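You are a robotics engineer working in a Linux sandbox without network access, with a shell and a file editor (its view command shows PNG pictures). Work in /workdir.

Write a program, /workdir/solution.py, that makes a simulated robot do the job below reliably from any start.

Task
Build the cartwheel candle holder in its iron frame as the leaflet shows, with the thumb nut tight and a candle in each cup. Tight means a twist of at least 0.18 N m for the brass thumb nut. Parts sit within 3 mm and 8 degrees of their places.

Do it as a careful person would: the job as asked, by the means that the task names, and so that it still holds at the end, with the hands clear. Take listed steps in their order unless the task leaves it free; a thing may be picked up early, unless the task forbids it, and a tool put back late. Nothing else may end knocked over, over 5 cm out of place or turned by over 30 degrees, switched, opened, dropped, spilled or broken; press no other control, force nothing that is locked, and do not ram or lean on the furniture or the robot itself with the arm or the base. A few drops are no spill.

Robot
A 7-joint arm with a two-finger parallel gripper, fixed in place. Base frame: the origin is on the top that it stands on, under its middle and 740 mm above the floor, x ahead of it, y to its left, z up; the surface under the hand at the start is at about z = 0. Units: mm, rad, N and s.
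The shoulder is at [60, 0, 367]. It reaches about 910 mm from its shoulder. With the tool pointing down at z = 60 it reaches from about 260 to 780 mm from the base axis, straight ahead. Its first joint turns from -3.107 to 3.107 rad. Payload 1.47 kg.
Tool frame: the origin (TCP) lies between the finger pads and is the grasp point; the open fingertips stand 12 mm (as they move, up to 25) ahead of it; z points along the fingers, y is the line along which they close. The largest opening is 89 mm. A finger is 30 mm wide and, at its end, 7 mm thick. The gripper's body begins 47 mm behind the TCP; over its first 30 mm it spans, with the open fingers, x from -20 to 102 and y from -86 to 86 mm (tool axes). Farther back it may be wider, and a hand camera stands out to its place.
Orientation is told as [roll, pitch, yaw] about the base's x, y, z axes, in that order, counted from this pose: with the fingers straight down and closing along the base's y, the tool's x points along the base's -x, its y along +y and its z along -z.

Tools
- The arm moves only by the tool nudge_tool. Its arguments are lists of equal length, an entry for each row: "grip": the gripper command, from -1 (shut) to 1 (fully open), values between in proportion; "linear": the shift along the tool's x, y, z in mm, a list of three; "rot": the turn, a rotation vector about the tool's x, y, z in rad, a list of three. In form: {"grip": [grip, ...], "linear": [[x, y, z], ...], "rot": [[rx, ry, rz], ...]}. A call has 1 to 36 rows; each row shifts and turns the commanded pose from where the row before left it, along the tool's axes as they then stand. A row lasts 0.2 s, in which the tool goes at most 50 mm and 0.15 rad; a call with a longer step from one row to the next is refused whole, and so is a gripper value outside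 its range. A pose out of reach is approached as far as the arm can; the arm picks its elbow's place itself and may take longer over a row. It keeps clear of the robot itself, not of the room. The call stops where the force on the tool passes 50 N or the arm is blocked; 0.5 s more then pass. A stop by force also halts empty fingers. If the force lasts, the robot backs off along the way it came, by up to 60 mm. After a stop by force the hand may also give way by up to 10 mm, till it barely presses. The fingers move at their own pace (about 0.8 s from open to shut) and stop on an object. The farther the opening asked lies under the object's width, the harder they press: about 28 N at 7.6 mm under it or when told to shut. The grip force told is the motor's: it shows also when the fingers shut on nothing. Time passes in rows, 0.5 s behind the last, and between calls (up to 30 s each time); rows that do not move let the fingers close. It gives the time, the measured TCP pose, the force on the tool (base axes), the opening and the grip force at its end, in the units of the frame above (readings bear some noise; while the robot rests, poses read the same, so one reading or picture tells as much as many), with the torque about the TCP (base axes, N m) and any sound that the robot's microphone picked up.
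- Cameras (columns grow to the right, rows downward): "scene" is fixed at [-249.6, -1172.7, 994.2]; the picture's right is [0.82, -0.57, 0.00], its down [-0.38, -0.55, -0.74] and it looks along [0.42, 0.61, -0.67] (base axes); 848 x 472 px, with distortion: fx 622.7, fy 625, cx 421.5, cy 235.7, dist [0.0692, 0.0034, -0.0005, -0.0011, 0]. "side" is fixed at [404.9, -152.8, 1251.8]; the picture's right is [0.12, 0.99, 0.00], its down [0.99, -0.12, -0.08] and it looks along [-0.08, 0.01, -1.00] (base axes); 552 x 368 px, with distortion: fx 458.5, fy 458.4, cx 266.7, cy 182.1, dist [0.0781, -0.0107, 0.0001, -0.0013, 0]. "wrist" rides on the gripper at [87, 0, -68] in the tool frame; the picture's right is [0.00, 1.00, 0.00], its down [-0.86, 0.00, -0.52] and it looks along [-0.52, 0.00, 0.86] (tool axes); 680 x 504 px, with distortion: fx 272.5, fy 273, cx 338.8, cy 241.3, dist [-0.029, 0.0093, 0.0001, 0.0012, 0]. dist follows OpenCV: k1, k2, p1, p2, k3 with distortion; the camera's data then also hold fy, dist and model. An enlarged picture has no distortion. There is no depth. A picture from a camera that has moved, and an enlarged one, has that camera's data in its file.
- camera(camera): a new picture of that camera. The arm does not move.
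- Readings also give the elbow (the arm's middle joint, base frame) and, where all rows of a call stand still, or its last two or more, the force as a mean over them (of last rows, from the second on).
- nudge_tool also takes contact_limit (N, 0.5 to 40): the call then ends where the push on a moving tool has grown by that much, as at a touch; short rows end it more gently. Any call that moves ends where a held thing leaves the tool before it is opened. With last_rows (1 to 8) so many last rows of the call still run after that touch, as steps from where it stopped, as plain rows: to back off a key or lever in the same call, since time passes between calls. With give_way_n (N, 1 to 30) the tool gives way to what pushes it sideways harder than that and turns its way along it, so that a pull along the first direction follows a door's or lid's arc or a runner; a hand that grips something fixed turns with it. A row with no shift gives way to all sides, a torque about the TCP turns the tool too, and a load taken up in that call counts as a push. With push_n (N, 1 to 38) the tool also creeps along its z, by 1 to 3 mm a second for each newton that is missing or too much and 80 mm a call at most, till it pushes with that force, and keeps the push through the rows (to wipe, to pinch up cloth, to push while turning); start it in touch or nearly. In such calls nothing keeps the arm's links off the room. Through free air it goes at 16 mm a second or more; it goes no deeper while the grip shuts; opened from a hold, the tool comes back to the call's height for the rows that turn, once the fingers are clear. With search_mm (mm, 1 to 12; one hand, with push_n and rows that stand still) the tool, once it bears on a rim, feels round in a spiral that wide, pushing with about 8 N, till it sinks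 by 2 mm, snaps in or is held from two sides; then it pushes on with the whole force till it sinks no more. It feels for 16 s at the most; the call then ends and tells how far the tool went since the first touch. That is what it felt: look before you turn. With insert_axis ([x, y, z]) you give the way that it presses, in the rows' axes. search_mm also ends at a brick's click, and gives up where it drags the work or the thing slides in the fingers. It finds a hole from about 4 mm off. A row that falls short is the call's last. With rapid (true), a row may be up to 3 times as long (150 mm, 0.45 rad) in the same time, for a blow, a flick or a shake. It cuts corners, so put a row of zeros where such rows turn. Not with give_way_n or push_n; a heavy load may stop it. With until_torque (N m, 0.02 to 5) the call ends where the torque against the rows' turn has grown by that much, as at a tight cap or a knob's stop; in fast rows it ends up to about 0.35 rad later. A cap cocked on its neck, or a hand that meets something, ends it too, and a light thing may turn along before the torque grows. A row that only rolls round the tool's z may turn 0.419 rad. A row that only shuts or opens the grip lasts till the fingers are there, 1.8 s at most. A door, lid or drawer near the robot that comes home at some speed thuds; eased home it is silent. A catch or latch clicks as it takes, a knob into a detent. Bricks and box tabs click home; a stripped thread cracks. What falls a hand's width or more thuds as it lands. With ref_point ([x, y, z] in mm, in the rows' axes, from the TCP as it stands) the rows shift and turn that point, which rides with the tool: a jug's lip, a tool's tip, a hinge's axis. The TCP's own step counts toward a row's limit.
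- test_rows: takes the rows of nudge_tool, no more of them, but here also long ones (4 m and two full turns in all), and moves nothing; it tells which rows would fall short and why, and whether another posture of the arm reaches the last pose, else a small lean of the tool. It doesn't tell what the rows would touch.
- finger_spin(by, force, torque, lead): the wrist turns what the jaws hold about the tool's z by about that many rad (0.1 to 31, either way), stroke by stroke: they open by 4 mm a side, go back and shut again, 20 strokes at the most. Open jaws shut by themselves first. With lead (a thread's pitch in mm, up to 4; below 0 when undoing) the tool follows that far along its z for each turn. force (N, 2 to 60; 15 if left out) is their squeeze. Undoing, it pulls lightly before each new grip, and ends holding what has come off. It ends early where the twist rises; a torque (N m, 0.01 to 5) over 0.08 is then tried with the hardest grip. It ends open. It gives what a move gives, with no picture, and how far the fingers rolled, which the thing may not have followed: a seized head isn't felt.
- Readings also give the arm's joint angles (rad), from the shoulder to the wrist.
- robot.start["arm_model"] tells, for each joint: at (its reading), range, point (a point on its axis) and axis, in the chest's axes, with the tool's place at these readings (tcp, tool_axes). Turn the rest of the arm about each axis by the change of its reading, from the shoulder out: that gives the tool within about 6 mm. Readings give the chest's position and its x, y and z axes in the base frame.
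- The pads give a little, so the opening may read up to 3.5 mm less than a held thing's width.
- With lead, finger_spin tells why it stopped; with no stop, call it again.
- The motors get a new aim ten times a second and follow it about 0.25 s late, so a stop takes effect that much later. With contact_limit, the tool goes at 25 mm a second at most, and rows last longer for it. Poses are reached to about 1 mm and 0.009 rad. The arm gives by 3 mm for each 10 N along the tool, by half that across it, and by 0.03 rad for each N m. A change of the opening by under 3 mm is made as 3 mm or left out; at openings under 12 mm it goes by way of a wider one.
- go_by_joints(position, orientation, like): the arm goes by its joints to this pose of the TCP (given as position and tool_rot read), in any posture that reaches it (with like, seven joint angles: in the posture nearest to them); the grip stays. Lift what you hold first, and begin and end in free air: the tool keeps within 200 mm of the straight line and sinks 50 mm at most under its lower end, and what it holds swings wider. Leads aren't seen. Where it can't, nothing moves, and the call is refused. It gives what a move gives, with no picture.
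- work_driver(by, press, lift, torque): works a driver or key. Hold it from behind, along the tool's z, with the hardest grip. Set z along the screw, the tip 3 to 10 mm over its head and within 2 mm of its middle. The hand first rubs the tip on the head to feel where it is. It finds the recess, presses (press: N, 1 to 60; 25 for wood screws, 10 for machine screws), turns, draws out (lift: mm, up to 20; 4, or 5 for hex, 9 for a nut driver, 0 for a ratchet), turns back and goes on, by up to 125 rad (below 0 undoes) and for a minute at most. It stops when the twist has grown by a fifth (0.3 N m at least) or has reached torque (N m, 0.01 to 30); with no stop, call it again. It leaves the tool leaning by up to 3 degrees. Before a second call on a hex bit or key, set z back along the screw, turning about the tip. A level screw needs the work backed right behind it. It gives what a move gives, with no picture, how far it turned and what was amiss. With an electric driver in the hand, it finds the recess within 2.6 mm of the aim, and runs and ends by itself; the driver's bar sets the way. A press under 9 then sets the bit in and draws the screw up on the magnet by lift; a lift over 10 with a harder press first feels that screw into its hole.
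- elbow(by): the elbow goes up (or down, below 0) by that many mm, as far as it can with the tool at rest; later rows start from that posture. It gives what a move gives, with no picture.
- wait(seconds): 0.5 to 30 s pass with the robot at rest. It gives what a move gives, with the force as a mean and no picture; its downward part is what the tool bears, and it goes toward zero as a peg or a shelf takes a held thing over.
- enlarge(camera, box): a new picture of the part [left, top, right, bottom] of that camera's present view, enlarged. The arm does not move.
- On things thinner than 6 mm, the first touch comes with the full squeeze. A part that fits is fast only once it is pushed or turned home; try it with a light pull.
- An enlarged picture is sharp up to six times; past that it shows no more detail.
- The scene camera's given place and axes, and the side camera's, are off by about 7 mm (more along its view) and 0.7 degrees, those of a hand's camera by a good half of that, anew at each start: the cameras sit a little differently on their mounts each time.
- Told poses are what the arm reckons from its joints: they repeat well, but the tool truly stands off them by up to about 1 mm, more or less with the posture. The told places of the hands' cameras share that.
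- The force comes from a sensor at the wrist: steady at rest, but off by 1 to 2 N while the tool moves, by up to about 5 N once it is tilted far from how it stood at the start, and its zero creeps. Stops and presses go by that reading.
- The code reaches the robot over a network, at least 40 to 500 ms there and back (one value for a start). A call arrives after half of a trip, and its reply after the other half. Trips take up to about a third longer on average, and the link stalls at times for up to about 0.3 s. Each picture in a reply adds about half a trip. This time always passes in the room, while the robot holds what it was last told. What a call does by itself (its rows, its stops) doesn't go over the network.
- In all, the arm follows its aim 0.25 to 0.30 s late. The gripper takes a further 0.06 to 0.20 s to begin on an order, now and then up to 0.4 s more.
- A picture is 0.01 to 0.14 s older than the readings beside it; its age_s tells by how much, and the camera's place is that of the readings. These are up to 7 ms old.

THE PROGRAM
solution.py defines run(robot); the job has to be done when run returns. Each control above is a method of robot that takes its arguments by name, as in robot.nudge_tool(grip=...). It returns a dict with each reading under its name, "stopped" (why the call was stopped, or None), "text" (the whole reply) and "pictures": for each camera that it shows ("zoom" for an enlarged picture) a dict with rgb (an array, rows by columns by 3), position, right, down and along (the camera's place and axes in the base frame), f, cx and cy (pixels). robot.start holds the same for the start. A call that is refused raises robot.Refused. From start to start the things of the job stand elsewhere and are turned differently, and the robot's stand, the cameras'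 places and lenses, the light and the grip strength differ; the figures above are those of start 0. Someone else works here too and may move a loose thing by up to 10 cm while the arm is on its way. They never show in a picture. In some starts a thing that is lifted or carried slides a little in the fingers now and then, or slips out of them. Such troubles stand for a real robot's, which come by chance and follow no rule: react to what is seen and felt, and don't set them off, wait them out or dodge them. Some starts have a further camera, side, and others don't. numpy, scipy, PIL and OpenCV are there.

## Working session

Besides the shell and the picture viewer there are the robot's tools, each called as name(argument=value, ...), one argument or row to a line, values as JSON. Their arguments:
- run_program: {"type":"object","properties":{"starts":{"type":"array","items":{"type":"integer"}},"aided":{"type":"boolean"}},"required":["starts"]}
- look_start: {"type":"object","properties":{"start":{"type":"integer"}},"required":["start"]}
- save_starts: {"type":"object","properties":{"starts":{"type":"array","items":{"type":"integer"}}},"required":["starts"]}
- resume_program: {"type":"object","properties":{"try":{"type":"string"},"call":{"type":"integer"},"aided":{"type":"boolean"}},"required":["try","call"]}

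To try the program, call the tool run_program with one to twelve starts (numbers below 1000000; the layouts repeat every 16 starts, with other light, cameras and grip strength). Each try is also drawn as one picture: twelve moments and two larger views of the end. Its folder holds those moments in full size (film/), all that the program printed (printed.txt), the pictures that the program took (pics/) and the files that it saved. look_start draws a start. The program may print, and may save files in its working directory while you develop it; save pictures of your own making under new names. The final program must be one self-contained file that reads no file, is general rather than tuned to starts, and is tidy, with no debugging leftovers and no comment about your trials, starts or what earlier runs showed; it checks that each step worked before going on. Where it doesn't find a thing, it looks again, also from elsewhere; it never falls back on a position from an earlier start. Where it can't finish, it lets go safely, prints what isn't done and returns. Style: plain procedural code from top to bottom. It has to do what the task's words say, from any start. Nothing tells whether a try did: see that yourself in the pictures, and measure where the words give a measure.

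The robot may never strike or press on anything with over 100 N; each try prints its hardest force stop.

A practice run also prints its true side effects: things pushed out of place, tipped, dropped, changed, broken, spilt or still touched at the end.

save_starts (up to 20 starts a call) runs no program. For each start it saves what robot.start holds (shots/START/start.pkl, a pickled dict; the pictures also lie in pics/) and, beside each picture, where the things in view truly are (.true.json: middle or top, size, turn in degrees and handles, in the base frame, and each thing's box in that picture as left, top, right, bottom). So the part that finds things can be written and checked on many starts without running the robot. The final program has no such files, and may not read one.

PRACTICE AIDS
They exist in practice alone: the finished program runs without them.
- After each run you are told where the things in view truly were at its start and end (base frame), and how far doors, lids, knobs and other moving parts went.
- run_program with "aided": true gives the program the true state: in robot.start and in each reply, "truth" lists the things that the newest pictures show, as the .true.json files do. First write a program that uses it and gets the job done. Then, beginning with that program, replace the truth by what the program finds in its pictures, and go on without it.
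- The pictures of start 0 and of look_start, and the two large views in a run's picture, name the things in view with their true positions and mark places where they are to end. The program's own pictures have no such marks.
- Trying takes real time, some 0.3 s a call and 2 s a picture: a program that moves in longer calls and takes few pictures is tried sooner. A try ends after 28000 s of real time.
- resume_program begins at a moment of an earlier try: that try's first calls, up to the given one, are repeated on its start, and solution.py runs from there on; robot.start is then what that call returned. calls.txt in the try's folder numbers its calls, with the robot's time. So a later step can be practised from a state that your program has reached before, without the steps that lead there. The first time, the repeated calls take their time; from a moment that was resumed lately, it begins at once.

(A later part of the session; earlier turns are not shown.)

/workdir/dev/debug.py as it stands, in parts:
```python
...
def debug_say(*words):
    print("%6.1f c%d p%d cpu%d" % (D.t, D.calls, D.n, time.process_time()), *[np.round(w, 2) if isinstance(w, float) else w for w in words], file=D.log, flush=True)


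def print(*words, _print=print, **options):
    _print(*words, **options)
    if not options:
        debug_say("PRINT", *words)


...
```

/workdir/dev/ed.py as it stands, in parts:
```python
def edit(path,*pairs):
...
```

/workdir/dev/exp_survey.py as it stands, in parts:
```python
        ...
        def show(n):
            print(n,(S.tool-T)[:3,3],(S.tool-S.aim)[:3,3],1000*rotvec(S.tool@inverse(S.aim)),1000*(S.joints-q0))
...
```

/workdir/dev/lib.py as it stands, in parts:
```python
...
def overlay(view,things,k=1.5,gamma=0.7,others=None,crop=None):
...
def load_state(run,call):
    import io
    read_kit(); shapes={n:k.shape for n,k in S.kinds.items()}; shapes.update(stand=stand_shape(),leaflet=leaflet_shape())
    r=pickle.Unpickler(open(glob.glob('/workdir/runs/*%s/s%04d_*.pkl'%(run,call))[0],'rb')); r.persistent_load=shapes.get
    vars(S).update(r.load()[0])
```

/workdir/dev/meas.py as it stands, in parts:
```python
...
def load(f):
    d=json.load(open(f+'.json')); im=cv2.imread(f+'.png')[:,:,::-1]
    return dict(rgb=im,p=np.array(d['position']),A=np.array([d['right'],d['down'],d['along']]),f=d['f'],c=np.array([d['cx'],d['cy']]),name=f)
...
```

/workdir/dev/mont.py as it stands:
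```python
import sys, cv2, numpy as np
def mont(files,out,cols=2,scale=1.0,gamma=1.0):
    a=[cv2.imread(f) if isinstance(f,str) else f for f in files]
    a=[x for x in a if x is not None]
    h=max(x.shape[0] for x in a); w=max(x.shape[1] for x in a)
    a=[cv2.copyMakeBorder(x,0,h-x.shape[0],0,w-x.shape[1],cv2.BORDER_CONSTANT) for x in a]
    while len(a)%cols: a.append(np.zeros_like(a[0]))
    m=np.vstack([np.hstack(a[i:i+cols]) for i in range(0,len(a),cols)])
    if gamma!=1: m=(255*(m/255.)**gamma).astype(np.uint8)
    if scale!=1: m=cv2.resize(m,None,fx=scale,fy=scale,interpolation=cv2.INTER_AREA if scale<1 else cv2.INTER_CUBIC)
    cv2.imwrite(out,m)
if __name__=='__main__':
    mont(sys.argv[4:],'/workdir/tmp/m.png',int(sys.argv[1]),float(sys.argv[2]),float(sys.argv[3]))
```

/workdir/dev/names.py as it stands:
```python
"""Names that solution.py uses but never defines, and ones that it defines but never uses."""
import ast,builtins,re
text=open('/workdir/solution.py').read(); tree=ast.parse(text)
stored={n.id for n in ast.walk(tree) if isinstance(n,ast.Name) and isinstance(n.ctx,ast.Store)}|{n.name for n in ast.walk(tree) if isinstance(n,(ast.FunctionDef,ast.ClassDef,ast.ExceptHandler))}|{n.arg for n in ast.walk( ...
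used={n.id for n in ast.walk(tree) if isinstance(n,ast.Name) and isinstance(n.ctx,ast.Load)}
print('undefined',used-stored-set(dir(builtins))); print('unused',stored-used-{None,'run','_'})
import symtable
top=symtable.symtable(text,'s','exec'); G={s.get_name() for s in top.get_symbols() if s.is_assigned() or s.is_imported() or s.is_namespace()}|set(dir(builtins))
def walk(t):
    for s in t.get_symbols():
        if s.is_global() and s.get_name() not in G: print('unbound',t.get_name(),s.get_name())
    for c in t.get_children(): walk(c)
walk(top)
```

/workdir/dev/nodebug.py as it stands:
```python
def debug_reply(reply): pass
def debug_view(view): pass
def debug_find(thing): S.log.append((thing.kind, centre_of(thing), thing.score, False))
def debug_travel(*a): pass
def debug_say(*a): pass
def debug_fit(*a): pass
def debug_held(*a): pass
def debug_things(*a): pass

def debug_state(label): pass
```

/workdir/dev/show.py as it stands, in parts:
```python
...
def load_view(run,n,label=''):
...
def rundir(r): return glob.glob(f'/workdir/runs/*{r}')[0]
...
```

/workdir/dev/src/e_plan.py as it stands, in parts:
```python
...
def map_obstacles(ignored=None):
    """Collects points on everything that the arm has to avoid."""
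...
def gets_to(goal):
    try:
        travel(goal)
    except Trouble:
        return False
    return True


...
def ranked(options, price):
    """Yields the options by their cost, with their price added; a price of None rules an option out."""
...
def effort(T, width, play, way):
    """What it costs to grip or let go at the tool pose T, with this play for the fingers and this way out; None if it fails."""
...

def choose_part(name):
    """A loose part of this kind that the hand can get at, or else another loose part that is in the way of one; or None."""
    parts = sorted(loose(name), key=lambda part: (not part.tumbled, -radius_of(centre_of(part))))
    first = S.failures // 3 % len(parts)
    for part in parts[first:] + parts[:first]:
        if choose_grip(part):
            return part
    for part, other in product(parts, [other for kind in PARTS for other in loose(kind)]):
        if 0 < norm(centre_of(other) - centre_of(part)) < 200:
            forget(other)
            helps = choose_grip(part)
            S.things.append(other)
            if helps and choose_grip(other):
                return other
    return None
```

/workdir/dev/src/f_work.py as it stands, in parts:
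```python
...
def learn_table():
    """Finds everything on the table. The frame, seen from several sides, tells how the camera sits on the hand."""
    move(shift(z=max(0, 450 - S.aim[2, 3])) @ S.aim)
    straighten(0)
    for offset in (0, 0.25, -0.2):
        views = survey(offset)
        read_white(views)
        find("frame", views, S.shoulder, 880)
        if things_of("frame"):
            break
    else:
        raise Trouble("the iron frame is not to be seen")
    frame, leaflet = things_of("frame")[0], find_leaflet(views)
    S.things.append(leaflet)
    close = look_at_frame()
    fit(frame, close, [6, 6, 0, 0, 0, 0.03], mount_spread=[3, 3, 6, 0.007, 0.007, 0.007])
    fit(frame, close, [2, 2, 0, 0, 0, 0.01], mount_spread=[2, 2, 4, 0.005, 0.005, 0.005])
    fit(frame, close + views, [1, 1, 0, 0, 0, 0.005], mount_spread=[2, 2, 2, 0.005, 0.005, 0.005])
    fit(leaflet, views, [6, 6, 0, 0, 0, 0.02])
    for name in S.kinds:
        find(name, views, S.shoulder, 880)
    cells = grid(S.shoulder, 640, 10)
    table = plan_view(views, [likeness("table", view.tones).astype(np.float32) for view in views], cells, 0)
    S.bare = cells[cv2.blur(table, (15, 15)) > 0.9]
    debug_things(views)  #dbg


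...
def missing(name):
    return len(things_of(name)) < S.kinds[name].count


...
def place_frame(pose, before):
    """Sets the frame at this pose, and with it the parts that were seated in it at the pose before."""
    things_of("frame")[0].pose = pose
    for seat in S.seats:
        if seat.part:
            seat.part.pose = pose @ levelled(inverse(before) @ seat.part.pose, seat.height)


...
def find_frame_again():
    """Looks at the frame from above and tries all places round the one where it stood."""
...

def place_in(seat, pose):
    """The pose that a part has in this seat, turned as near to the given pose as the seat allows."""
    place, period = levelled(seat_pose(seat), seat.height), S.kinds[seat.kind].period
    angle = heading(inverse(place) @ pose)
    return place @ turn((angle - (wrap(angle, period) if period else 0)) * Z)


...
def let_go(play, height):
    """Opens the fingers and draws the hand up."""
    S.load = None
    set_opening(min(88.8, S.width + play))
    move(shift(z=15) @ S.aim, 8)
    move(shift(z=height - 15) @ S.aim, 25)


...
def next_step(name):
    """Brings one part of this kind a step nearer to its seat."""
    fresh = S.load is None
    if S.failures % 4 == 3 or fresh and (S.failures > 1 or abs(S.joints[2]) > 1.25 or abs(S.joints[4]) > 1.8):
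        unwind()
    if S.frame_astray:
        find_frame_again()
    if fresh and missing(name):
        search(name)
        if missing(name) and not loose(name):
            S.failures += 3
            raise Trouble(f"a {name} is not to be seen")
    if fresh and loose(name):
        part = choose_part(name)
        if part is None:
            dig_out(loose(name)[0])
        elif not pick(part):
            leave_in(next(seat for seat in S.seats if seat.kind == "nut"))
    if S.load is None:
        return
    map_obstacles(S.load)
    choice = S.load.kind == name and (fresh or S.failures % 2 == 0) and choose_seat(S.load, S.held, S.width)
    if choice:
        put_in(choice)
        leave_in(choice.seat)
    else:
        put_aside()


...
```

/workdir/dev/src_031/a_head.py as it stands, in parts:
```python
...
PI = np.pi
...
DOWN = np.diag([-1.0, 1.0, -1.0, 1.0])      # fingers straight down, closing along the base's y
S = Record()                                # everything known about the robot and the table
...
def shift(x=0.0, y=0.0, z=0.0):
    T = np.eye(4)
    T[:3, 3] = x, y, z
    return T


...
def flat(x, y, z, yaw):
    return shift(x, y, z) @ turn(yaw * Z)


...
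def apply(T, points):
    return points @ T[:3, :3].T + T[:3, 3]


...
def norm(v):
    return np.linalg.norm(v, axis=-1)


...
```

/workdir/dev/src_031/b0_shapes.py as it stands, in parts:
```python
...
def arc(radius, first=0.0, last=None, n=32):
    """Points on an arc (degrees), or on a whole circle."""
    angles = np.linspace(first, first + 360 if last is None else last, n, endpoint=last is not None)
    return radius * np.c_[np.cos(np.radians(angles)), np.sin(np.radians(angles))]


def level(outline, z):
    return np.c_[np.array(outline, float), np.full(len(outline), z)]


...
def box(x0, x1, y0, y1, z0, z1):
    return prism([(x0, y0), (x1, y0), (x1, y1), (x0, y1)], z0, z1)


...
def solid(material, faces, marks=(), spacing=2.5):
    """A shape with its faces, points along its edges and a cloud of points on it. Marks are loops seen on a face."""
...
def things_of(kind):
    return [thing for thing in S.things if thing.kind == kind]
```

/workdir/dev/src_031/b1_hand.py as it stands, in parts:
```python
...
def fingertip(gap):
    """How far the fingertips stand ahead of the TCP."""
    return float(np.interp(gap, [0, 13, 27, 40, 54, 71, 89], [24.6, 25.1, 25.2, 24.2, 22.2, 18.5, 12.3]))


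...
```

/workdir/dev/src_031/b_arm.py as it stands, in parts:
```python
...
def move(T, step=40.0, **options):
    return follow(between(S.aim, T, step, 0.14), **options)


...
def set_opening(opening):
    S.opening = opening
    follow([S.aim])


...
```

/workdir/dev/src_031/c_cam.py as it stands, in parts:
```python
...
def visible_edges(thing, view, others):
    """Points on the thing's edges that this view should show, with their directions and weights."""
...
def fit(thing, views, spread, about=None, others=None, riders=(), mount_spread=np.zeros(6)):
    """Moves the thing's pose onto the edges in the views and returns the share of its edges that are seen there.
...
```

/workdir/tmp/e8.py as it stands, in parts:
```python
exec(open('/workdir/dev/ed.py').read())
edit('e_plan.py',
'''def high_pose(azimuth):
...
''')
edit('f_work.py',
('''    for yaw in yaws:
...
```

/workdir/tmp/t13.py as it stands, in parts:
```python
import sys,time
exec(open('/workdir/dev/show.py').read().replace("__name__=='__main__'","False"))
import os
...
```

```bash
cd /workdir; ls shots | tr '\n' ' '; ls shots/13 shots/13/pics; cat > tmp/t18.py <<'E'
import json,glob,numpy as np
for n in range(16):
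    fr=None; things=[]
    for f in glob.glob(f'shots/{n}/**/*.true.json',recursive=True):
        d=json.load(open(f)); d=d if isinstance(d,list) else d.get('things',d)
        for t in d:
            if 'frame' in t['name']: fr=t
    if fr is None: print(n,'none'); continue
    c=np.array(fr['middle'][:2]); a=np.radians([v for k,v in fr.items() if 'turn' in k][0])
    seats=c+126*np.c_[np.cos(a+np.arange(3)*2.094),np.sin(a+np.arange(3)*2.094)]
    dist=lambda p: np.hypot(np.maximum(np.abs(p[...,0])-138,0),np.maximum(np.maximum(p[...,1]-217,-130-p[...,1]),0))
    print(n,c,round(np.degrees(a)),'centre to plate',dist(c).round(),'seats',dist(seats).round(),'radius',np.hypot(seats[:,0]-60,seats[:,1]).round())
E
python3 tmp/t18.py
```

```text
0 1 10 11 12 13 14 15 16 18 2 23 28 3 4 5 6 7 8 9 shots/13:
pics
start.pkl

shots/13/pics:
000_scene.json
000_scene.png
000_scene.true.json
000_side.json
000_side.png
000_side.true.json
000_wrist.json
000_wrist.png
000_wrist.true.jsonTraceback (most recent call last):
  File "/workdir/tmp/t18.py", line 9, in <module>
    c=np.array(fr['middle'][:2]); a=np.radians([v for k,v in fr.items() if 'turn' in k][0])
               ~~^^^^^^^^^^
KeyError: 'middle'
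```

```bash
cd /workdir; head -c 700 shots/13/pics/000_scene.true.json
```

```text
{"time_s": 0.0, "things": [{"name": "iron wheel frame", "centre": [280.0, 153.0, 32.0], "size": [289.0, 289.0, 63.0], "yaw": 47.0, "tilt": 0, "foot_top_z": [0.0, 63.0], "box": [362, 174, 496, 293]}, {"name": "curved rim piece", "centre": [132.0, 292.0, 13.0], "size": [79.0, 238.0, 26.0], "yaw": 135.0, "tilt": 0, "foot_top_z": [0.0, 26.0], "box": [488, 209, 542, 306]}, {"name": "brass candle cup", "centre": [710.0, 42.0, 18.0], "size": [48.0, 48.0, 36.0], "yaw": -133.0, "tilt": 0, "foot_top_z": [0.0, 36.0], "box": [208, 249, 231, 271]}, {"name": "beeswax candle", "centre": [541.0, 67.0, 56.0], "size": [22.0, 22.0, 102.0], "yaw": -45.0, "tilt": 0, "foot_top_z": [5.0, 107.0], "box": [289, 217, 
```

```bash
cd /workdir; sed -i "s/fr\['middle'\]/fr['centre']/; s/if 'turn' in k/if 'yaw' in k/" tmp/t18.py; python3 tmp/t18.py
```

```text
0 [ 327. -168.] -5 centre to plate 193.0 seats [318. 136. 183.] radius [431. 220. 334.]
1 [ 274. -201.] -1 centre to plate 153.0 seats [272.  75. 193.] radius [396. 178. 343.]
2 [ 310. -200.] 0 centre to plate 186.0 seats [306. 109. 210.] radius [426. 208. 361.]
3 [ 318. -270.] 0 centre to plate 228.0 seats [337. 121. 275.] radius [469. 253. 426.]
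4 [ 344. -193.] 2 centre to plate 215.0 seats [337. 139. 228.] radius [451. 234. 378.]
5 [ 287. -193.] 3 centre to plate 162.0 seats [281.  80. 198.] radius [399. 181. 349.]
6 [293. 166.] 44 centre to plate 155.0 seats [248.  34. 185.] radius [411. 230. 267.]
7 [ 329. -210.] 4 centre to plate 207.0 seats [325. 121. 236.] radius [443. 225. 387.]
8 [290. 148.] 45 centre to plate 152.0 seats [242.  30. 185.] radius [398. 211. 264.]
9 [ 343. -233.] 1 centre to plate 229.0 seats [346. 140. 257.] radius [470. 251. 409.]
10 [283. 126.] 39 centre to plate 145.0 seats [243.  27. 165.] radius [381. 201. 243.]
11 [ 338. -200.] 0 centre to plate 212.0 seats [333. 137. 225.] radius [451. 233. 376.]
12 [ 345. -191.] 2 centre to plate 216.0 seats [338. 140. 227.] radius [451. 234. 377.]
13 [280. 153.] 47 centre to plate 142.0 seats [230.  19. 179.] radius [392. 206. 259.]
14 [ 288. -220.] -2 centre to plate 175.0 seats [292.  91. 214.] radius [419. 201. 364.]
15 [ 260. -200.] 0 centre to plate 141.0 seats [258.  59. 189.] radius [382. 164. 338.]
```

```bash
cd /workdir; cat dev/lib.py | head -40; grep -n "def debug_overlay" -A28 dev/src/*debug*.py dev/*.py | head -60; ls runs/031_start13/*.pkl | head -20 | xargs -n1 basename | tr '\n' ' '
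```

```text
import glob,pickle,sys,json
for _f in sorted(glob.glob('/workdir/dev/src/*.py')): exec(compile(open(_f).read(),_f,'exec'))
np.set_printoptions(precision=2,suppress=True,linewidth=160)
def offline(start=0):
    S.robot=Record(start=pickle.load(open(f'/workdir/shots/{start}/start.pkl','rb')))
    read_arm_model()
M0=np.eye(4); _a=np.arcsin(.5184); M0[:3,:3]=np.array([[0,1,0],[-np.cos(_a),0,-np.sin(_a)],[-np.sin(_a),0,np.cos(_a)]]).T; M0[:3,3]=86.5,0,-67
def load_survey(s,told=False):
    f=glob.glob(f'/workdir/runs/00[89]_start{s}/views.pkl')[0]
    V=pickle.load(open(f,'rb'))
    S.mount=inverse(V[10]['tool'])@V[10]['told']
    return [make_view(v['rgb'],v['f'],v['centre'],v['told']@inverse(S.mount) if told else v['tool'],v['gap']) for v in V]
def load_json(f,gap=88.8):
    d=json.load(open(f+'.json')); im=np.ascontiguousarray(cv2.imread(f+'.png')[:,:,::-1])
    T=shift(*d['position']); T[:3,:3]=Rotation.from_matrix(np.array([d['right'],d['down'],d['along']]).T).as_matrix()
    return make_view(im,d['f'],(d['cx'],d['cy']),T@inverse(M0),gap)
def overlay(view,things,k=1.5,gamma=0.7,others=None,crop=None):
    im=(255*(view.rgb[:,:,::-1]/255.)**gamma).astype(np.uint8); im=cv2.resize(im,None,fx=k,fy=k,interpolation=cv2.INTER_CUBIC)
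    allp=[]
    for t in things:
        P,_,_,_=visible_edges(t,view,[o for o in (things if others is None else others) if o is not t])
        px=(project(view,P)[0]+.5)*k-.5; allp.append(px)
        for u in px: cv2.circle(im,(int(round(u[0]*16)),int(round(u[1]*16))),14,(0,255,0),-1,cv2.LINE_AA,4)
    if crop:
        a=np.vstack(allp); lo=np.maximum(a.min(0)-crop,0).astype(int); hi=(a.max(0)+crop).astype(int); im=im[lo[1]:hi[1],lo[0]:hi[0]]
    return im
sys.path.insert(0,'/workdir/dev')
from mont import mont
def truth(s):
    out=[]
    for c in ('side','scene'):
        try: out+= [t for t in json.load(open(f'/workdir/shots/{s%16}/pics/000_{c}.true.json'))['things'] if not any(t['centre']==o['centre'] for o in out)]
        except FileNotFoundError: pass
    return out
SURVEYS=[13,17,18,19,20,22,23,24,25,26,28,30,31]
def truth_things(s,shapes):
    out=[]
    for t in truth(s):
        n=t['name']; c=t['centre']; y=np.radians(t['yaw'])
        k=[k for k in ('frame','rim','hub','spoke','cup','beeswax') if k in n][0]; k={'beeswax':'candle'}.get(k,k)
dev/debug.py:47:def debug_overlay(view, things):
dev/debug.py-48-    im = (255 * (view.rgb[:, :, ::-1] / 255.) ** 0.7).astype(np.uint8).copy()
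dev/debug.py-49-    for t in things:
dev/debug.py-50-        if t.kind != "stand":
dev/debug.py-51-            P = visible_edges(t, view, [o for o in S.things if o is not t])[0]
dev/debug.py-52-            for u in project(view, P)[0]:
dev/debug.py-53-                cv2.circle(im, (int(round(u[0] * 16)), int(round(u[1] * 16))), 12, (0, 255, 0), -1, cv2.LINE_AA, 4)
dev/debug.py-54-    return im
dev/debug.py-55-
dev/debug.py-56-
dev/debug.py-57-def debug_things(views):
dev/debug.py-58-    debug_say("mount", (inverse(S.told_mount) @ S.mount)[:3, 3], 1000 * rotvec(inverse(S.told_mount) @ S.mount), "white", S.white)
dev/debug.py-59-    debug_say("things", {k: len(things_of(k)) for k in S.kinds})
dev/debug.py-60-
dev/debug.py-61-
dev/debug.py-62-def debug_fit(label, part, views):
dev/debug.py-63-    debug_say("   fit", label, part.kind, centre_of(part), "yaw", heading(part.pose), "score", part.score, "p", views[-1].number)
dev/debug.py-64-    if label != "far0":
dev/debug.py-65-        for view in views:
dev/debug.py-66-            pickle.dump([(t.kind, t.pose, bool(t.seat)) for t in S.things], open("f%03d_%s_%s.pkl" % (view.number, label, part.kind), "wb"))
dev/debug.py-67-
dev/debug.py-68-
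dev/debug.py-69-def debug_held(views, pinch, share):
dev/debug.py-70-    change = inverse(pinch) @ S.load.pose @ inverse(views[0].tool @ S.held) @ pinch
dev/debug.py-71-    debug_say("held", share, change[:3, 3], 1000 * rotvec(change), "gap", S.gap)
dev/debug.py-72-
dev/debug.py-73-
dev/debug.py-74-def debug_state(label):
dev/debug.py-75-    shapes = {id(k.shape): n for n, k in S.kinds.items()}
f013_far_rim.pkl f014_near_rim.pkl f015_hover_rim.pkl f017_seated_rim.pkl f018_far_rim.pkl f019_near_rim.pkl f020_hover_rim.pkl f022_seated_rim.pkl f023_far_rim.pkl f024_near_rim.pkl f025_hover_rim.pkl f027_seated_rim.pkl f028_far_hub.pkl f029_near_hub.pkl f030_hover_hub.pkl f031_hover_hub.pkl f033_seated_hub.pkl f034_far_spoke.pkl f035_near_spoke.pkl f036_hover_spoke.pkl grep: dev/src/*debug*.py: No such file or directory
```

```bash
cd /workdir; export OMP_NUM_THREADS=1 OPENBLAS_NUM_THREADS=1; sed -n 40,80p dev/lib.py; cat > tmp/t19.py <<'E'
exec(open('/workdir/dev/lib.py').read())
load_state('031_start13',535)
st=S.things[0]
plate=Record(kind='plate',shape=solid("iron",box(-138,138,-130,217,70,100)),pose=np.eye(4))
out=[]
for n in range(1,137):
    try: v=load_view('031_start13',n)
    except Exception as e: continue
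    P=visible_edges(plate,v,[])[0]
    if len(P)>60: out.append((n,len(P)))
print(out)
E
python3 tmp/t19.py
```

```text
        k=[k for k in ('frame','rim','hub','spoke','cup','beeswax') if k in n][0]; k={'beeswax':'candle'}.get(k,k)
        T=flat(c[0],c[1],t['foot_top_z'][0],y)
        if k=='rim': T=T@shift(-100.5)
        if k=='spoke': T=T@shift(z=7.5)
        out.append(Record(kind=k,shape=shapes.get(k),pose=T,tilt=t['tilt']))
    return out
S.white=np.array([.6,.6,.6],np.float32)
def calibrated(s):
    V=load_survey(s,1); S.mount,F=pickle.load(open('/workdir/dev/cals.pkl','rb'))[s]
    return V,F
def rectify(v,T,x0,x1,y0,y1,res=1.):
    g=np.stack(np.meshgrid(np.arange(x0,x1,res),np.arange(y1,y0,-res)),-1); P=apply(T,np.dstack([g,0*g[...,0]]))
    px,d=project(v,P); return sample(v.rgb,px),in_picture(v,px)&(d>0)
def gridded(im,x0,x1,y0,y1,res,step=50):
    im=np.ascontiguousarray(im[:,:,::-1])
    for x in np.arange(np.ceil(x0/step)*step,x1,step):
        u=int((x-x0)/res); im[:,u]=im[:,u]*.6+np.array([0,100,0]); cv2.putText(im,'%d'%x,(u+2,12),0,.4,(0,255,255))
    for y in np.arange(np.ceil(y0/step)*step+step*(y0%step==0),y1,step):
        u=int((y1-y)/res); im[u]=im[u]*.6+np.array([0,100,0]); cv2.putText(im,'%d'%y,(2,u-2),0,.4,(0,255,255))
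    return im
exec(open('/workdir/dev/nodebug.py').read())
def load_state(run,call):
    import io
    read_kit(); shapes={n:k.shape for n,k in S.kinds.items()}; shapes.update(stand=stand_shape(),leaflet=leaflet_shape())
    r=pickle.Unpickler(open(glob.glob('/workdir/runs/*%s/s%04d_*.pkl'%(run,call))[0],'rb')); r.persistent_load=shapes.get
    vars(S).update(r.load()[0])
[]
```

```bash
cd /workdir; export OMP_NUM_THREADS=1 OPENBLAS_NUM_THREADS=1; cat dev/show.py | head -30; cat >> dev/lib.py <<'E'
def load_view(run,n):
    d=pickle.load(open(glob.glob('/workdir/runs/*%s/v%03d.pkl'%(run,n))[0],'rb'))
    return d
E
python3 - <<'E'
import pickle
d=pickle.load(open('/workdir/runs/031_start13/v010.pkl','rb')); print(type(d), d.keys() if hasattr(d,'keys') else len(d))
E
```

```text
"""show.py RUN cols scale n1 n2 ...: overlays of the saved views (with the state after the fit where there is one)."""
exec(open('/workdir/dev/lib.py').read())
def load_view(run,n,label=''):
    d=pickle.load(open(f'{run}/v{n:03d}.pkl','rb')); S.mount=d['mount']
    if d['white'] is not None: S.white=d['white']
    v=make_view(cv2.imdecode(d['jpg'],1),d['f'],d['centre'],d['tool'],d['gap']); v.d=d
    fs=sorted(glob.glob(f'{run}/f{n:03d}_{label}*.pkl')); st=pickle.load(open(fs[0],'rb')) if fs else d['things']; v.label=fs[0].split('/')[-1][:-4] if fs else str(n)
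    if not hasattr(S,'stand'): read_kit(); S.stand=S.things[0]; S.leaf=leaflet_shape()
    S.things=[S.stand]
    for k,p,seated in st[1:]:
        t=Record(kind=k,shape=S.leaf,pose=p,seat=None) if k=='leaflet' else make_thing(k,p); t.seated=seated; S.things.append(t)
    return v
def rundir(r): return glob.glob(f'/workdir/runs/*{r}')[0]
if __name__=='__main__':
    run=rundir(sys.argv[1]); ims=[]
    for a in sys.argv[4:]:
        v=load_view(run,int(a.rstrip('r'))); k=float(sys.argv[3])
        im=overlay(v,[] if a.endswith('r') else S.things[1:],k=k,others=S.things); cv2.putText(im,v.label,(4,14),0,.5,(0,0,255),1); ims.append(im)
    mont(ims,'/workdir/tmp/m.png',int(sys.argv[2]))
<class 'dict'> dict_keys(['call', 'f', 'centre', 'tool', 'gap', 'mount', 'white', 'things', 'load', 'held', 'jpg'])
```

```bash
cd /workdir; export OMP_NUM_THREADS=1 OPENBLAS_NUM_THREADS=1; head -n -3 dev/lib.py > tmp/l.py && mv tmp/l.py dev/lib.py; cat > tmp/t19.py <<'E'
__name__='x'
exec(open('/workdir/dev/show.py').read())
plate=Record(kind='plate',shape=solid("iron",box(-138,138,-130,217,70,100)),pose=np.eye(4))
run=rundir(sys.argv[1])
if len(sys.argv)==2:
    out=[]
    for n in range(1,137):
        try: v=load_view(run,n)
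        except Exception as e: continue
        P=visible_edges(plate,v,[])[0]
        if len(P)>60: out.append((n,len(P),int(norm((v.tool@S.mount)[:3,3]-[138,217,100]))))
    print(out)
else:
    ims=[]
    for a in sys.argv[2:]:
        v=load_view(run,int(a)); im=overlay(v,[plate],k=1,gamma=.5); cv2.putText(im,a,(4,14),0,.5,(0,0,255),1); ims.append(im)
    mont(ims,'/workdir/tmp/m.png',2)
E
python3 tmp/t19.py 031_start13
```

```text
[(1, 262, 859), (2, 141, 813), (3, 92, 745), (5, 155, 590), (6, 278, 555), (7, 319, 573), (8, 417, 634), (9, 102, 267), (10, 235, 297), (11, 247, 336), (12, 195, 317), (13, 89, 290), (23, 138, 218), (43, 92, 556), (61, 169, 600), (62, 222, 632), (68, 72, 70), (84, 273, 368), (85, 115, 274), (86, 277, 434), (89, 244, 542), (90, 202, 519), (114, 330, 349), (121, 128, 530), (133, 552, 377), (134, 330, 395)]
```

```bash
cd /workdir; export OMP_NUM_THREADS=1 OPENBLAS_NUM_THREADS=1; python3 tmp/t19.py 031_start13 10 11 12 84 114 133
```

```text
(no output)
```

View /workdir/tmp/m.png

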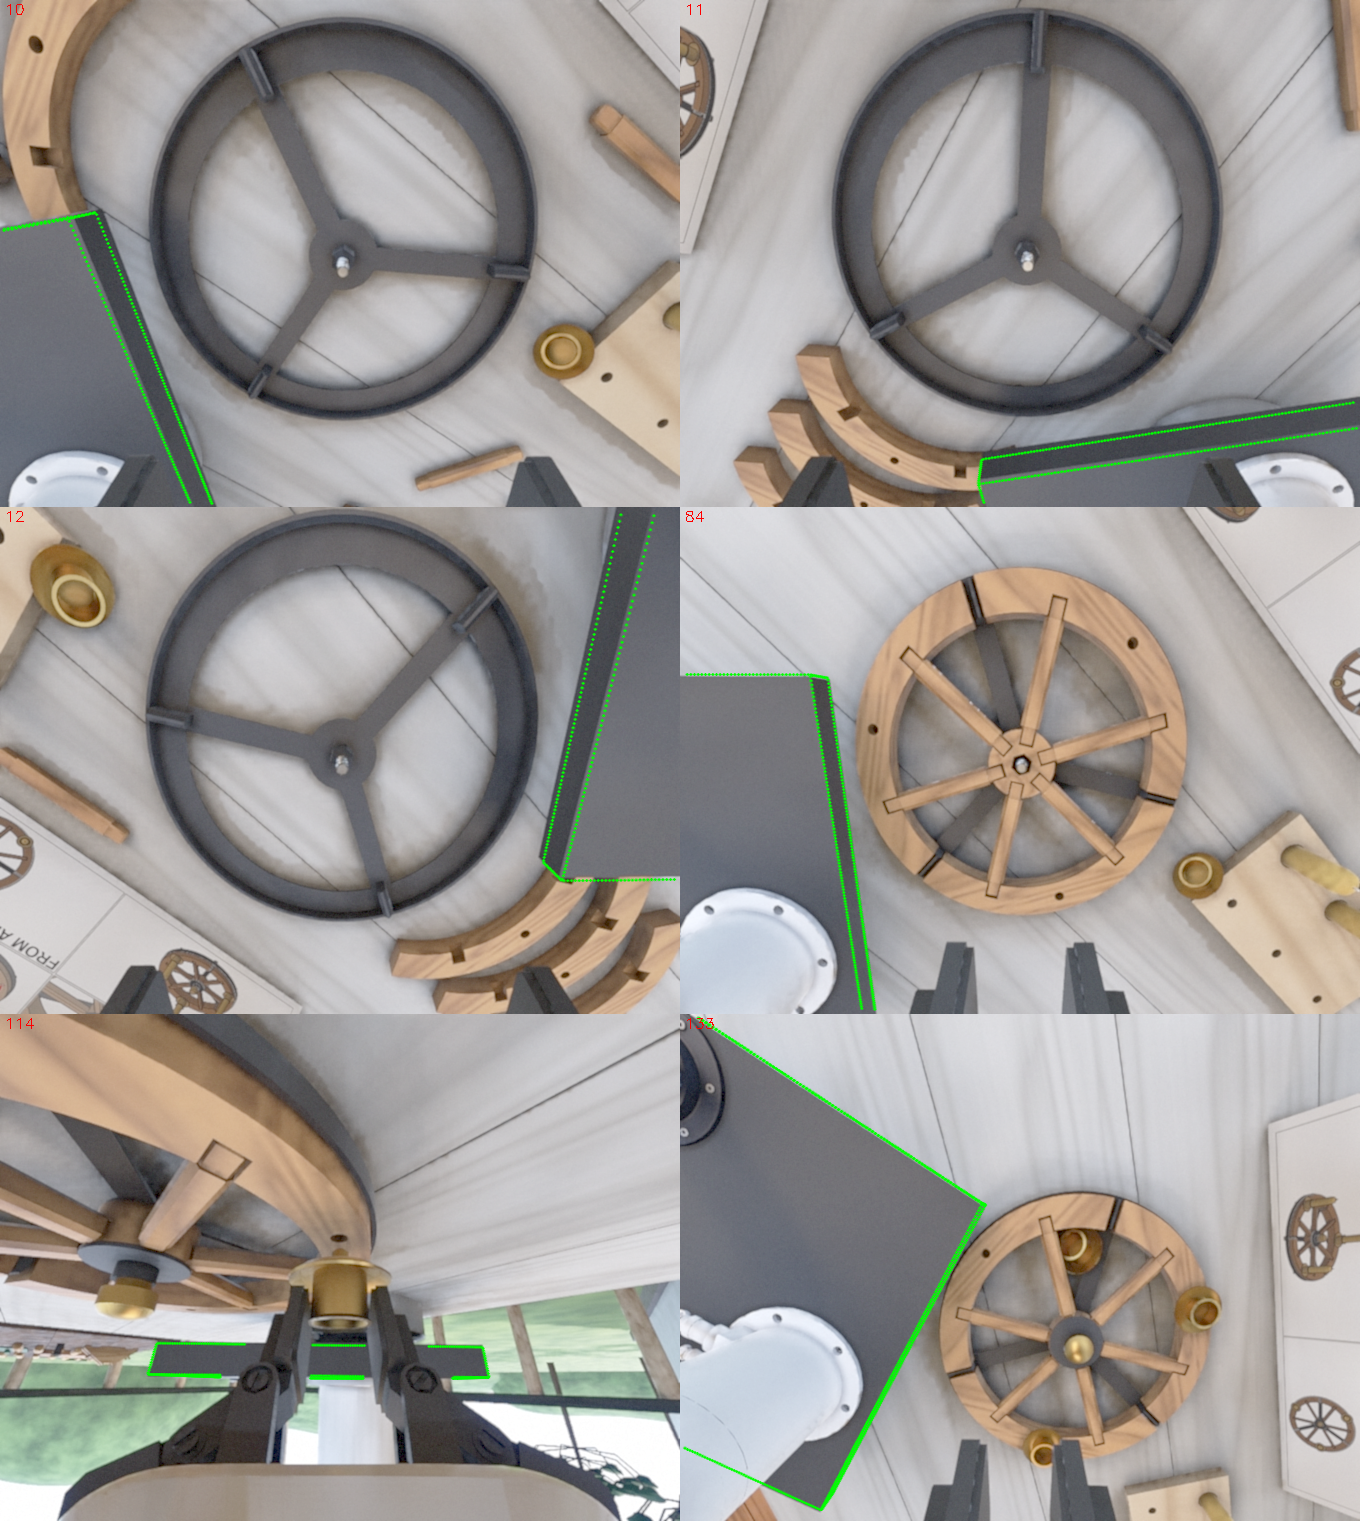

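```bash
cd /workdir; cat > tmp/e1.py <<'E'
exec(open('/workdir/dev/ed.py').read())
edit('e_plan.py',
'def choose_part(name):','''def choose_slide(frame):
    """A short slide of the frame over bare table that gets the cups' seats away from the robot's plate; None if none is needed."""
    points = np.vstack([apply(thing.pose, thing.shape.cloud) for thing in S.things if thing is not frame and thing.seat is None])
    neighbours, middle = points[points[:, 2] < 65, :2], frame.pose[:2, 3]

    def gain(step):
        if norm(middle + step - S.frame_home) > 32 or norm(neighbours - middle - step).min() < 152:
            return -np.inf
        seats = apply(shift(*step) @ frame.pose, level(arc(126, n=3), 85))
        return min(48, distance.cdist(seats, things_of("stand")[0].shape.cloud).min()) - 0.1 * norm(step)
    best = max((step for length in (10, 15, 20, 25, 30) for step in arc(length, n=24)), key=gain)
    return shift(*best) if gain(best) > gain(0 * best) + 8 else None


def choose_part(name):''',
'''        if norm(middle + step - S.frame_home) > 32 or norm(neighbours - middle - step).min() < 152:
''','''        if step.any() and (norm(middle + step - S.frame_home) > 32 or norm(neighbours - middle - step).min() < 152):
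''',
)
edit('f_work.py',
'    fit(leaflet, views, [6, 6, 0, 0, 0, 0.02])\n','    fit(leaflet, views, [6, 6, 0, 0, 0, 0.02])\n    S.frame_home = frame.pose[:2, 3]\n',
'def place_in(seat, pose):','''def make_room(height):
    """Where the robot's plate is in the way, takes the frame by its middle, from this height up, and slides it off a little."""
    frame = things_of("frame")[0]
    slide = choose_slide(frame)
    if slide is None:
        return
    map_obstacles()
    options = [Record(cost=0, tool=flat(*frame.pose[:2, 3], height + fingertip(32), yaw) @ DOWN) for yaw in np.arange(0, 2 * PI, PI / 6)]
    grip = next(ranked(options, lambda option: effort(option.tool, 32, 14, 45 * Z)), None)
    debug_say("slide", slide[:2, 3], grip and grip.cost)  #dbg
    S.opening = 46
    if grip is None or not gets_to(shift(z=45) @ grip.tool):
        return
    if not move(grip.tool, 5, contact_limit=7):
        set_opening(0)
        before = S.tool
        move(slide @ S.aim, 3, contact_limit=20)
        debug_say("slid", (S.tool - before)[:3, 3], S.gap, S.force)  #dbg
        place_frame(shift(*(S.tool - before)[:2, 3]) @ frame.pose, frame.pose)
    S.width = S.gap
    let_go(18, 65)
    find_frame_again()


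def place_in(seat, pose):''',
'''    if fresh and missing(name):
''','''    if fresh and name in ("rim", "cup"):
        make_room(45 if name == "rim" else 57)
    if fresh and missing(name):
''',
)
E
python3 tmp/e1.py; python3 dev/build.py dev; python3 dev/names.py
```

```text
1952 lines
undefined set()
unused {'debug_load', 'debug_overlay'}
```

run_program(
  starts=[29],
)

```text
start 29: the program ran to its end; ended at 1038 s after 490 calls; force stops 0; side effects: none; picture: runs/037_start29/film.png
truly, at the start (base frame, mm): iron wheel frame middle [280.0, 153.0, 32.0], turned 47.0 degrees; curved rim piece middle [132.0, 292.0, 13.0], turned 135.0 degrees; brass candle cup middle [710.0, 42.0, 18.0], turned -133.0 degrees; beeswax candle middle [541.0, 67.0, 56.0], turned -45.0 degrees; curved rim piece middle [84.0, 340.0, 13.0], turned 135.0 degrees; brass candle cup middle [454.0, 46.0, 17.0], turned -84.0 degrees; beeswax candle middle [598.0, 11.0, 56.0], turned -45.0 degrees; curved rim piece middle [37.0, 400.0, 13.0], turned 134.0 degrees; brass candle cup middle [731.0, -104.0, 18.0], turned 12.0 degrees; beeswax candle middle [654.0, -46.0, 56.0], turned -45.0 degrees; slotted wheel hub middle [27.0, 555.0, 13.0], turned -78.0 degrees; wheel spoke middle [373.0, -77.0, 8.0], turned 15.0 degrees; wheel spoke middle [508.0, 185.0, 8.0], turned 139.0 degrees; wheel spoke middle [335.0, -318.0, 8.0], turned -172.0 degrees; wheel spoke middle [285.0, -144.0, 8.0], turned 146.0 degrees; wheel spoke middle [465.0, -158.0, 8.0], turned 156.0 degrees
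truly, at the end (base frame, mm): iron wheel frame middle [308.0, 151.0, 32.0], turned 45.0 degrees; curved rim piece middle [212.0, 177.0, 26.0], turned 165.0 degrees; brass candle cup middle [397.0, 241.0, 45.0], turned -104.0 degrees; beeswax candle middle [187.0, 185.0, 94.0], turned -29.0 degrees; curved rim piece middle [333.0, 54.0, 26.0], turned -75.0 degrees; brass candle cup middle [186.0, 185.0, 45.0], turned 29.0 degrees; beeswax candle middle [398.0, 241.0, 94.0], turned -15.0 degrees; curved rim piece middle [378.0, 222.0, 26.0], turned 45.0 degrees; brass candle cup middle [340.0, 29.0, 45.0], turned 27.0 degrees; beeswax candle middle [339.0, 29.0, 94.0], turned -46.0 degrees; slotted wheel hub middle [308.0, 151.0, 26.0], turned -135.0 degrees; wheel spoke middle [289.0, 82.0, 32.0], turned 74.0 degrees; wheel spoke middle [326.0, 219.0, 32.0], turned -105.0 degrees; wheel spoke middle [259.0, 201.0, 32.0], turned -45.0 degrees; wheel spoke middle [241.0, 133.0, 32.0], turned -166.0 degrees; wheel spoke middle [357.0, 100.0, 32.0], turned 134.0 degrees
The nut took a twist of 0.26 N m.
The candle holder is built, with the nut tight and a candle in each cup.
```

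run_program(
  starts=[38,39,40,42],
)

```text
start 38: the program ran to its end; ended at 1103 s after 528 calls; force stops 0; side effects: none; picture: runs/038_start38/film.png
truly, at the start (base frame, mm): iron wheel frame middle [293.0, 166.0, 32.0], turned 44.0 degrees; curved rim piece middle [132.0, 292.0, 13.0], turned 135.0 degrees; brass candle cup middle [776.0, -21.0, 18.0], turned 139.0 degrees; beeswax candle middle [541.0, 67.0, 56.0], turned -45.0 degrees; curved rim piece middle [84.0, 340.0, 13.0], turned 135.0 degrees; brass candle cup middle [608.0, 120.0, 18.0], turned 90.0 degrees; beeswax candle middle [598.0, 11.0, 56.0], turned -45.0 degrees; curved rim piece middle [36.0, 388.0, 13.0], turned 135.0 degrees; brass candle cup middle [675.0, -252.0, 18.0], turned -74.0 degrees; beeswax candle middle [654.0, -46.0, 56.0], turned -45.0 degrees; slotted wheel hub middle [-221.0, 424.0, 13.0], turned -174.0 degrees; wheel spoke middle [325.0, -214.0, 8.0], turned -90.0 degrees; wheel spoke middle [375.0, -54.0, 8.0], turned -145.0 degrees; wheel spoke middle [426.0, -141.0, 8.0], turned 52.0 degrees; wheel spoke middle [524.0, -101.0, 8.0], turned 134.0 degrees; wheel spoke middle [389.0, -340.0, 8.0], turned 168.0 degrees
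truly, at the end (base frame, mm): iron wheel frame middle [306.0, 163.0, 32.0], turned 44.0 degrees; curved rim piece middle [210.0, 190.0, 26.0], turned 164.0 degrees; brass candle cup middle [397.0, 252.0, 45.0], turned -179.0 degrees; beeswax candle middle [185.0, 197.0, 94.0], turned 14.0 degrees; curved rim piece middle [331.0, 66.0, 26.0], turned -76.0 degrees; brass candle cup middle [185.0, 197.0, 45.0], turned 105.0 degrees; beeswax candle middle [397.0, 252.0, 94.0], turned -2.0 degrees; curved rim piece middle [377.0, 233.0, 26.0], turned 45.0 degrees; brass candle cup middle [338.0, 40.0, 45.0], turned -45.0 degrees; beeswax candle middle [338.0, 40.0, 94.0], turned -31.0 degrees; slotted wheel hub middle [306.0, 163.0, 26.0], turned 44.0 degrees; wheel spoke middle [287.0, 95.0, 32.0], turned 75.0 degrees; wheel spoke middle [238.0, 145.0, 32.0], turned -166.0 degrees; wheel spoke middle [257.0, 213.0, 32.0], turned 134.0 degrees; wheel spoke middle [374.0, 181.0, 32.0], turned -165.0 degrees; wheel spoke middle [325.0, 231.0, 32.0], turned -106.0 degrees
Trying again, because the arm was stopped on its way: stopped in row 5: the held thing left the tool; the commanded pose is now the measured one.
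The nut took a twist of 0.25 N m.
The candle holder is built, with the nut tight and a candle in each cup.

start 39: the program ran to its end; ended at 1338 s after 612 calls; force stops 0; side effects: none; picture: runs/038_start39/film.png
truly, at the start (base frame, mm): iron wheel frame middle [329.0, -210.0, 32.0], turned 4.0 degrees; curved rim piece middle [300.0, 14.0, 13.0], turned 90.0 degrees; brass candle cup middle [316.0, -455.0, 17.0], turned 82.0 degrees; beeswax candle middle [430.0, -435.0, 56.0], turned -90.0 degrees; curved rim piece middle [325.0, 106.0, 13.0], turned 97.0 degrees; brass candle cup middle [504.0, -438.0, 18.0], turned 5.0 degrees; beeswax candle middle [430.0, -515.0, 56.0], turned -90.0 degrees; curved rim piece middle [537.0, 307.0, 13.0], turned -13.0 degrees; brass candle cup middle [457.0, -664.0, 18.0], turned 149.0 degrees; beeswax candle middle [430.0, -595.0, 56.0], turned -90.0 degrees; slotted wheel hub middle [216.0, 413.0, 13.0], turned -6.0 degrees; wheel spoke middle [129.0, -541.0, 8.0], turned 78.0 degrees; wheel spoke middle [81.0, -241.0, 8.0], turned 136.0 degrees; wheel spoke middle [235.0, -447.0, 8.0], turned 122.0 degrees; wheel spoke middle [221.0, -566.0, 8.0], turned 4.0 degrees; wheel spoke middle [166.0, -740.0, 8.0], turned 51.0 degrees
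truly, at the end (base frame, mm): iron wheel frame middle [329.0, -209.0, 32.0], turned 4.0 degrees; curved rim piece middle [274.0, -127.0, 26.0], turned 124.0 degrees; brass candle cup middle [259.0, -105.0, 45.0], turned 51.0 degrees; beeswax candle middle [259.0, -105.0, 94.0], turned -103.0 degrees; curved rim piece middle [428.0, -201.0, 26.0], turned 4.0 degrees; brass candle cup middle [454.0, -199.0, 45.0], turned 17.0 degrees; beeswax candle middle [454.0, -199.0, 94.0], turned -112.0 degrees; curved rim piece middle [285.0, -299.0, 26.0], turned -116.0 degrees; brass candle cup middle [274.0, -323.0, 45.0], turned 138.0 degrees; beeswax candle middle [274.0, -324.0, 94.0], turned -86.0 degrees; slotted wheel hub middle [329.0, -209.0, 26.0], turned -177.0 degrees; wheel spoke middle [324.0, -139.0, 32.0], turned 94.0 degrees; wheel spoke middle [270.0, -248.0, 32.0], turned -146.0 degrees; wheel spoke middle [334.0, -280.0, 32.0], turned 94.0 degrees; wheel spoke middle [266.0, -178.0, 32.0], turned -26.0 degrees; wheel spoke middle [392.0, -239.0, 32.0], turned 155.0 degrees
Trying again, because the rim is no longer where it was.
The nut took a twist of 0.27 N m.
Trying again, because the candle does not go into its seat.
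The candle holder is built, with the nut tight and a candle in each cup.

start 40: the program ran to its end; ended at 1849 s after 502 calls; force stops 0; side effects: none; picture: runs/038_start40/film.png
truly, at the start (base frame, mm): iron wheel frame middle [290.0, 148.0, 32.0], turned 45.0 degrees; curved rim piece middle [133.0, 282.0, 13.0], turned 136.0 degrees; brass candle cup middle [388.0, -26.0, 18.0], turned -12.0 degrees; beeswax candle middle [511.0, 80.0, 56.0], turned -43.0 degrees; curved rim piece middle [84.0, 340.0, 13.0], turned 135.0 degrees; brass candle cup middle [521.0, -26.0, 28.0], turned -43.0 degrees; beeswax candle middle [569.0, 25.0, 56.0], turned -43.0 degrees; curved rim piece middle [21.0, 416.0, 13.0], turned 132.0 degrees; brass candle cup middle [289.0, -116.0, 18.0], turned -41.0 degrees; beeswax candle middle [628.0, -30.0, 56.0], turned -43.0 degrees; slotted wheel hub middle [-5.0, 667.0, 13.0], turned 123.0 degrees; wheel spoke middle [550.0, -299.0, 8.0], turned -169.0 degrees; wheel spoke middle [402.0, -140.0, 8.0], turned 80.0 degrees; wheel spoke middle [621.0, -204.0, 8.0], turned -100.0 degrees; wheel spoke middle [645.0, 172.0, 8.0], turned -15.0 degrees; wheel spoke middle [378.0, -280.0, 8.0], turned -176.0 degrees
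truly, at the end (base frame, mm): iron wheel frame middle [268.0, 162.0, 32.0], turned 50.0 degrees; curved rim piece middle [170.0, 179.0, 26.0], turned 170.0 degrees; brass candle cup middle [388.0, -26.0, 18.0], turned -12.0 degrees; beeswax candle middle [327.0, 213.0, 29.0], turned -50.0 degrees; curved rim piece middle [302.0, 69.0, 26.0], turned -70.0 degrees; brass candle cup middle [518.0, 83.0, 28.0], turned -3.0 degrees; beeswax candle middle [521.0, 153.0, 56.0], turned 0.0 degrees; curved rim piece middle [332.0, 239.0, 26.0], turned 50.0 degrees; brass candle cup middle [289.0, -116.0, 18.0], turned -41.0 degrees; beeswax candle middle [596.0, 143.0, 57.0], turned -2.0 degrees; slotted wheel hub middle [268.0, 162.0, 26.0], turned 53.0 degrees; wheel spoke middle [214.0, 207.0, 32.0], turned 140.0 degrees; wheel spoke middle [202.0, 137.0, 32.0], turned 20.0 degrees; wheel spoke middle [323.0, 118.0, 32.0], turned -41.0 degrees; wheel spoke middle [280.0, 232.0, 32.0], turned 80.0 degrees; wheel spoke middle [257.0, 93.0, 32.0], turned -100.0 degrees
Trying again, because the frame is no longer where it was.
Trying again, because the arm did not get where it should.
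Trying again, because there is no free way.
Trying again, because there is no free way.
Trying again, because there is no free way.
Trying again, because there is no free way.
Trying again, because there is no free way.
Trying again, because there is no free way.
Trying again, because there is no free way.
Trying again, because there is no free way.
Trying again, because there is no free way.
Trying again, because there is no free way.
Trying again, because there is no free way.
Trying again, because there is no free way.
Trying again, because there is no free way.
Trying again, because there is no free way.
Trying again, because there is no free way.
Not done: 1 x washer, 1 x nut, 3 x cup, 3 x candle still to be fitted.

start 42: the program ran to its end; ended at 328 s after 101 calls; force stops 0; side effects: none; picture: runs/038_start42/film.png
truly, at the start (base frame, mm): iron wheel frame middle [283.0, 126.0, 32.0], turned 39.0 degrees; curved rim piece middle [132.0, 292.0, 13.0], turned 135.0 degrees; brass candle cup middle [738.0, 123.0, 18.0], turned 100.0 degrees; beeswax candle middle [541.0, 67.0, 56.0], turned -45.0 degrees; curved rim piece middle [84.0, 340.0, 13.0], turned 135.0 degrees; brass candle cup middle [794.0, -2.0, 18.0], turned 41.0 degrees; beeswax candle middle [598.0, 11.0, 56.0], turned -45.0 degrees; curved rim piece middle [36.0, 388.0, 13.0], turned 135.0 degrees; brass candle cup middle [605.0, -95.0, 28.0], turned -45.0 degrees; beeswax candle middle [654.0, -46.0, 56.0], turned -45.0 degrees; slotted wheel hub middle [-200.0, 408.0, 13.0], turned 92.0 degrees; wheel spoke middle [449.0, -110.0, 8.0], turned 35.0 degrees; wheel spoke middle [648.0, -231.0, 8.0], turned -89.0 degrees; wheel spoke middle [402.0, -40.0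, 8.0], turned -127.0 degrees; wheel spoke middle [284.0, -181.0, 8.0], turned -40.0 degrees; wheel spoke middle [525.0, -155.0, 8.0], turned 169.0 degrees
truly, at the end (base frame, mm): iron wheel frame middle [283.0, 126.0, 32.0], turned 39.0 degrees; curved rim piece middle [145.0, 287.0, 13.0], turned 129.0 degrees; brass candle cup middle [738.0, 123.0, 18.0], turned 100.0 degrees; beeswax candle middle [541.0, 67.0, 56.0], turned -45.0 degrees; curved rim piece middle [190.0, 162.0, 26.0], turned 159.0 degrees; brass candle cup middle [794.0, -2.0, 18.0], turned 41.0 degrees; beeswax candle middle [598.0, 11.0, 56.0], turned -45.0 degrees; curved rim piece middle [297.0, 28.0, 26.0], turned -81.0 degrees; brass candle cup middle [605.0, -95.0, 28.0], turned -45.0 degrees; beeswax candle middle [654.0, -46.0, 56.0], turned -45.0 degrees; slotted wheel hub middle [-200.0, 408.0, 13.0], turned 92.0 degrees; wheel spoke middle [449.0, -110.0, 8.0], turned 35.0 degrees; wheel spoke middle [648.0, -231.0, 8.0], turned -89.0 degrees; wheel spoke middle [402.0, -40.0, 8.0], turned -127.0 degrees; wheel spoke middle [284.0, -181.0, 8.0], turned -40.0 degrees; wheel spoke middle [525.0, -155.0, 8.0], turned 169.0 degrees
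Trying again, because there is no free way.
Trying again, because there is no free way.
Trying again, because there is no free way.
Trying again, because there is no free way.
Trying again, because there is no free way.
Trying again, because there is no free way.
Trying again, because there is no free way.
Trying again, because there is no free way.
Trying again, because there is no free way.
Trying again, because there is no free way.
Trying again, because there is no free way.
Trying again, because there is no free way.
Trying again, because there is no free way.
Trying again, because there is no free way.
Trying again, because there is no free way.
Not done: 1 x rim, 1 x hub, 6 x spoke, 1 x washer, 1 x nut, 3 x cup, 3 x candle still to be fitted.
```

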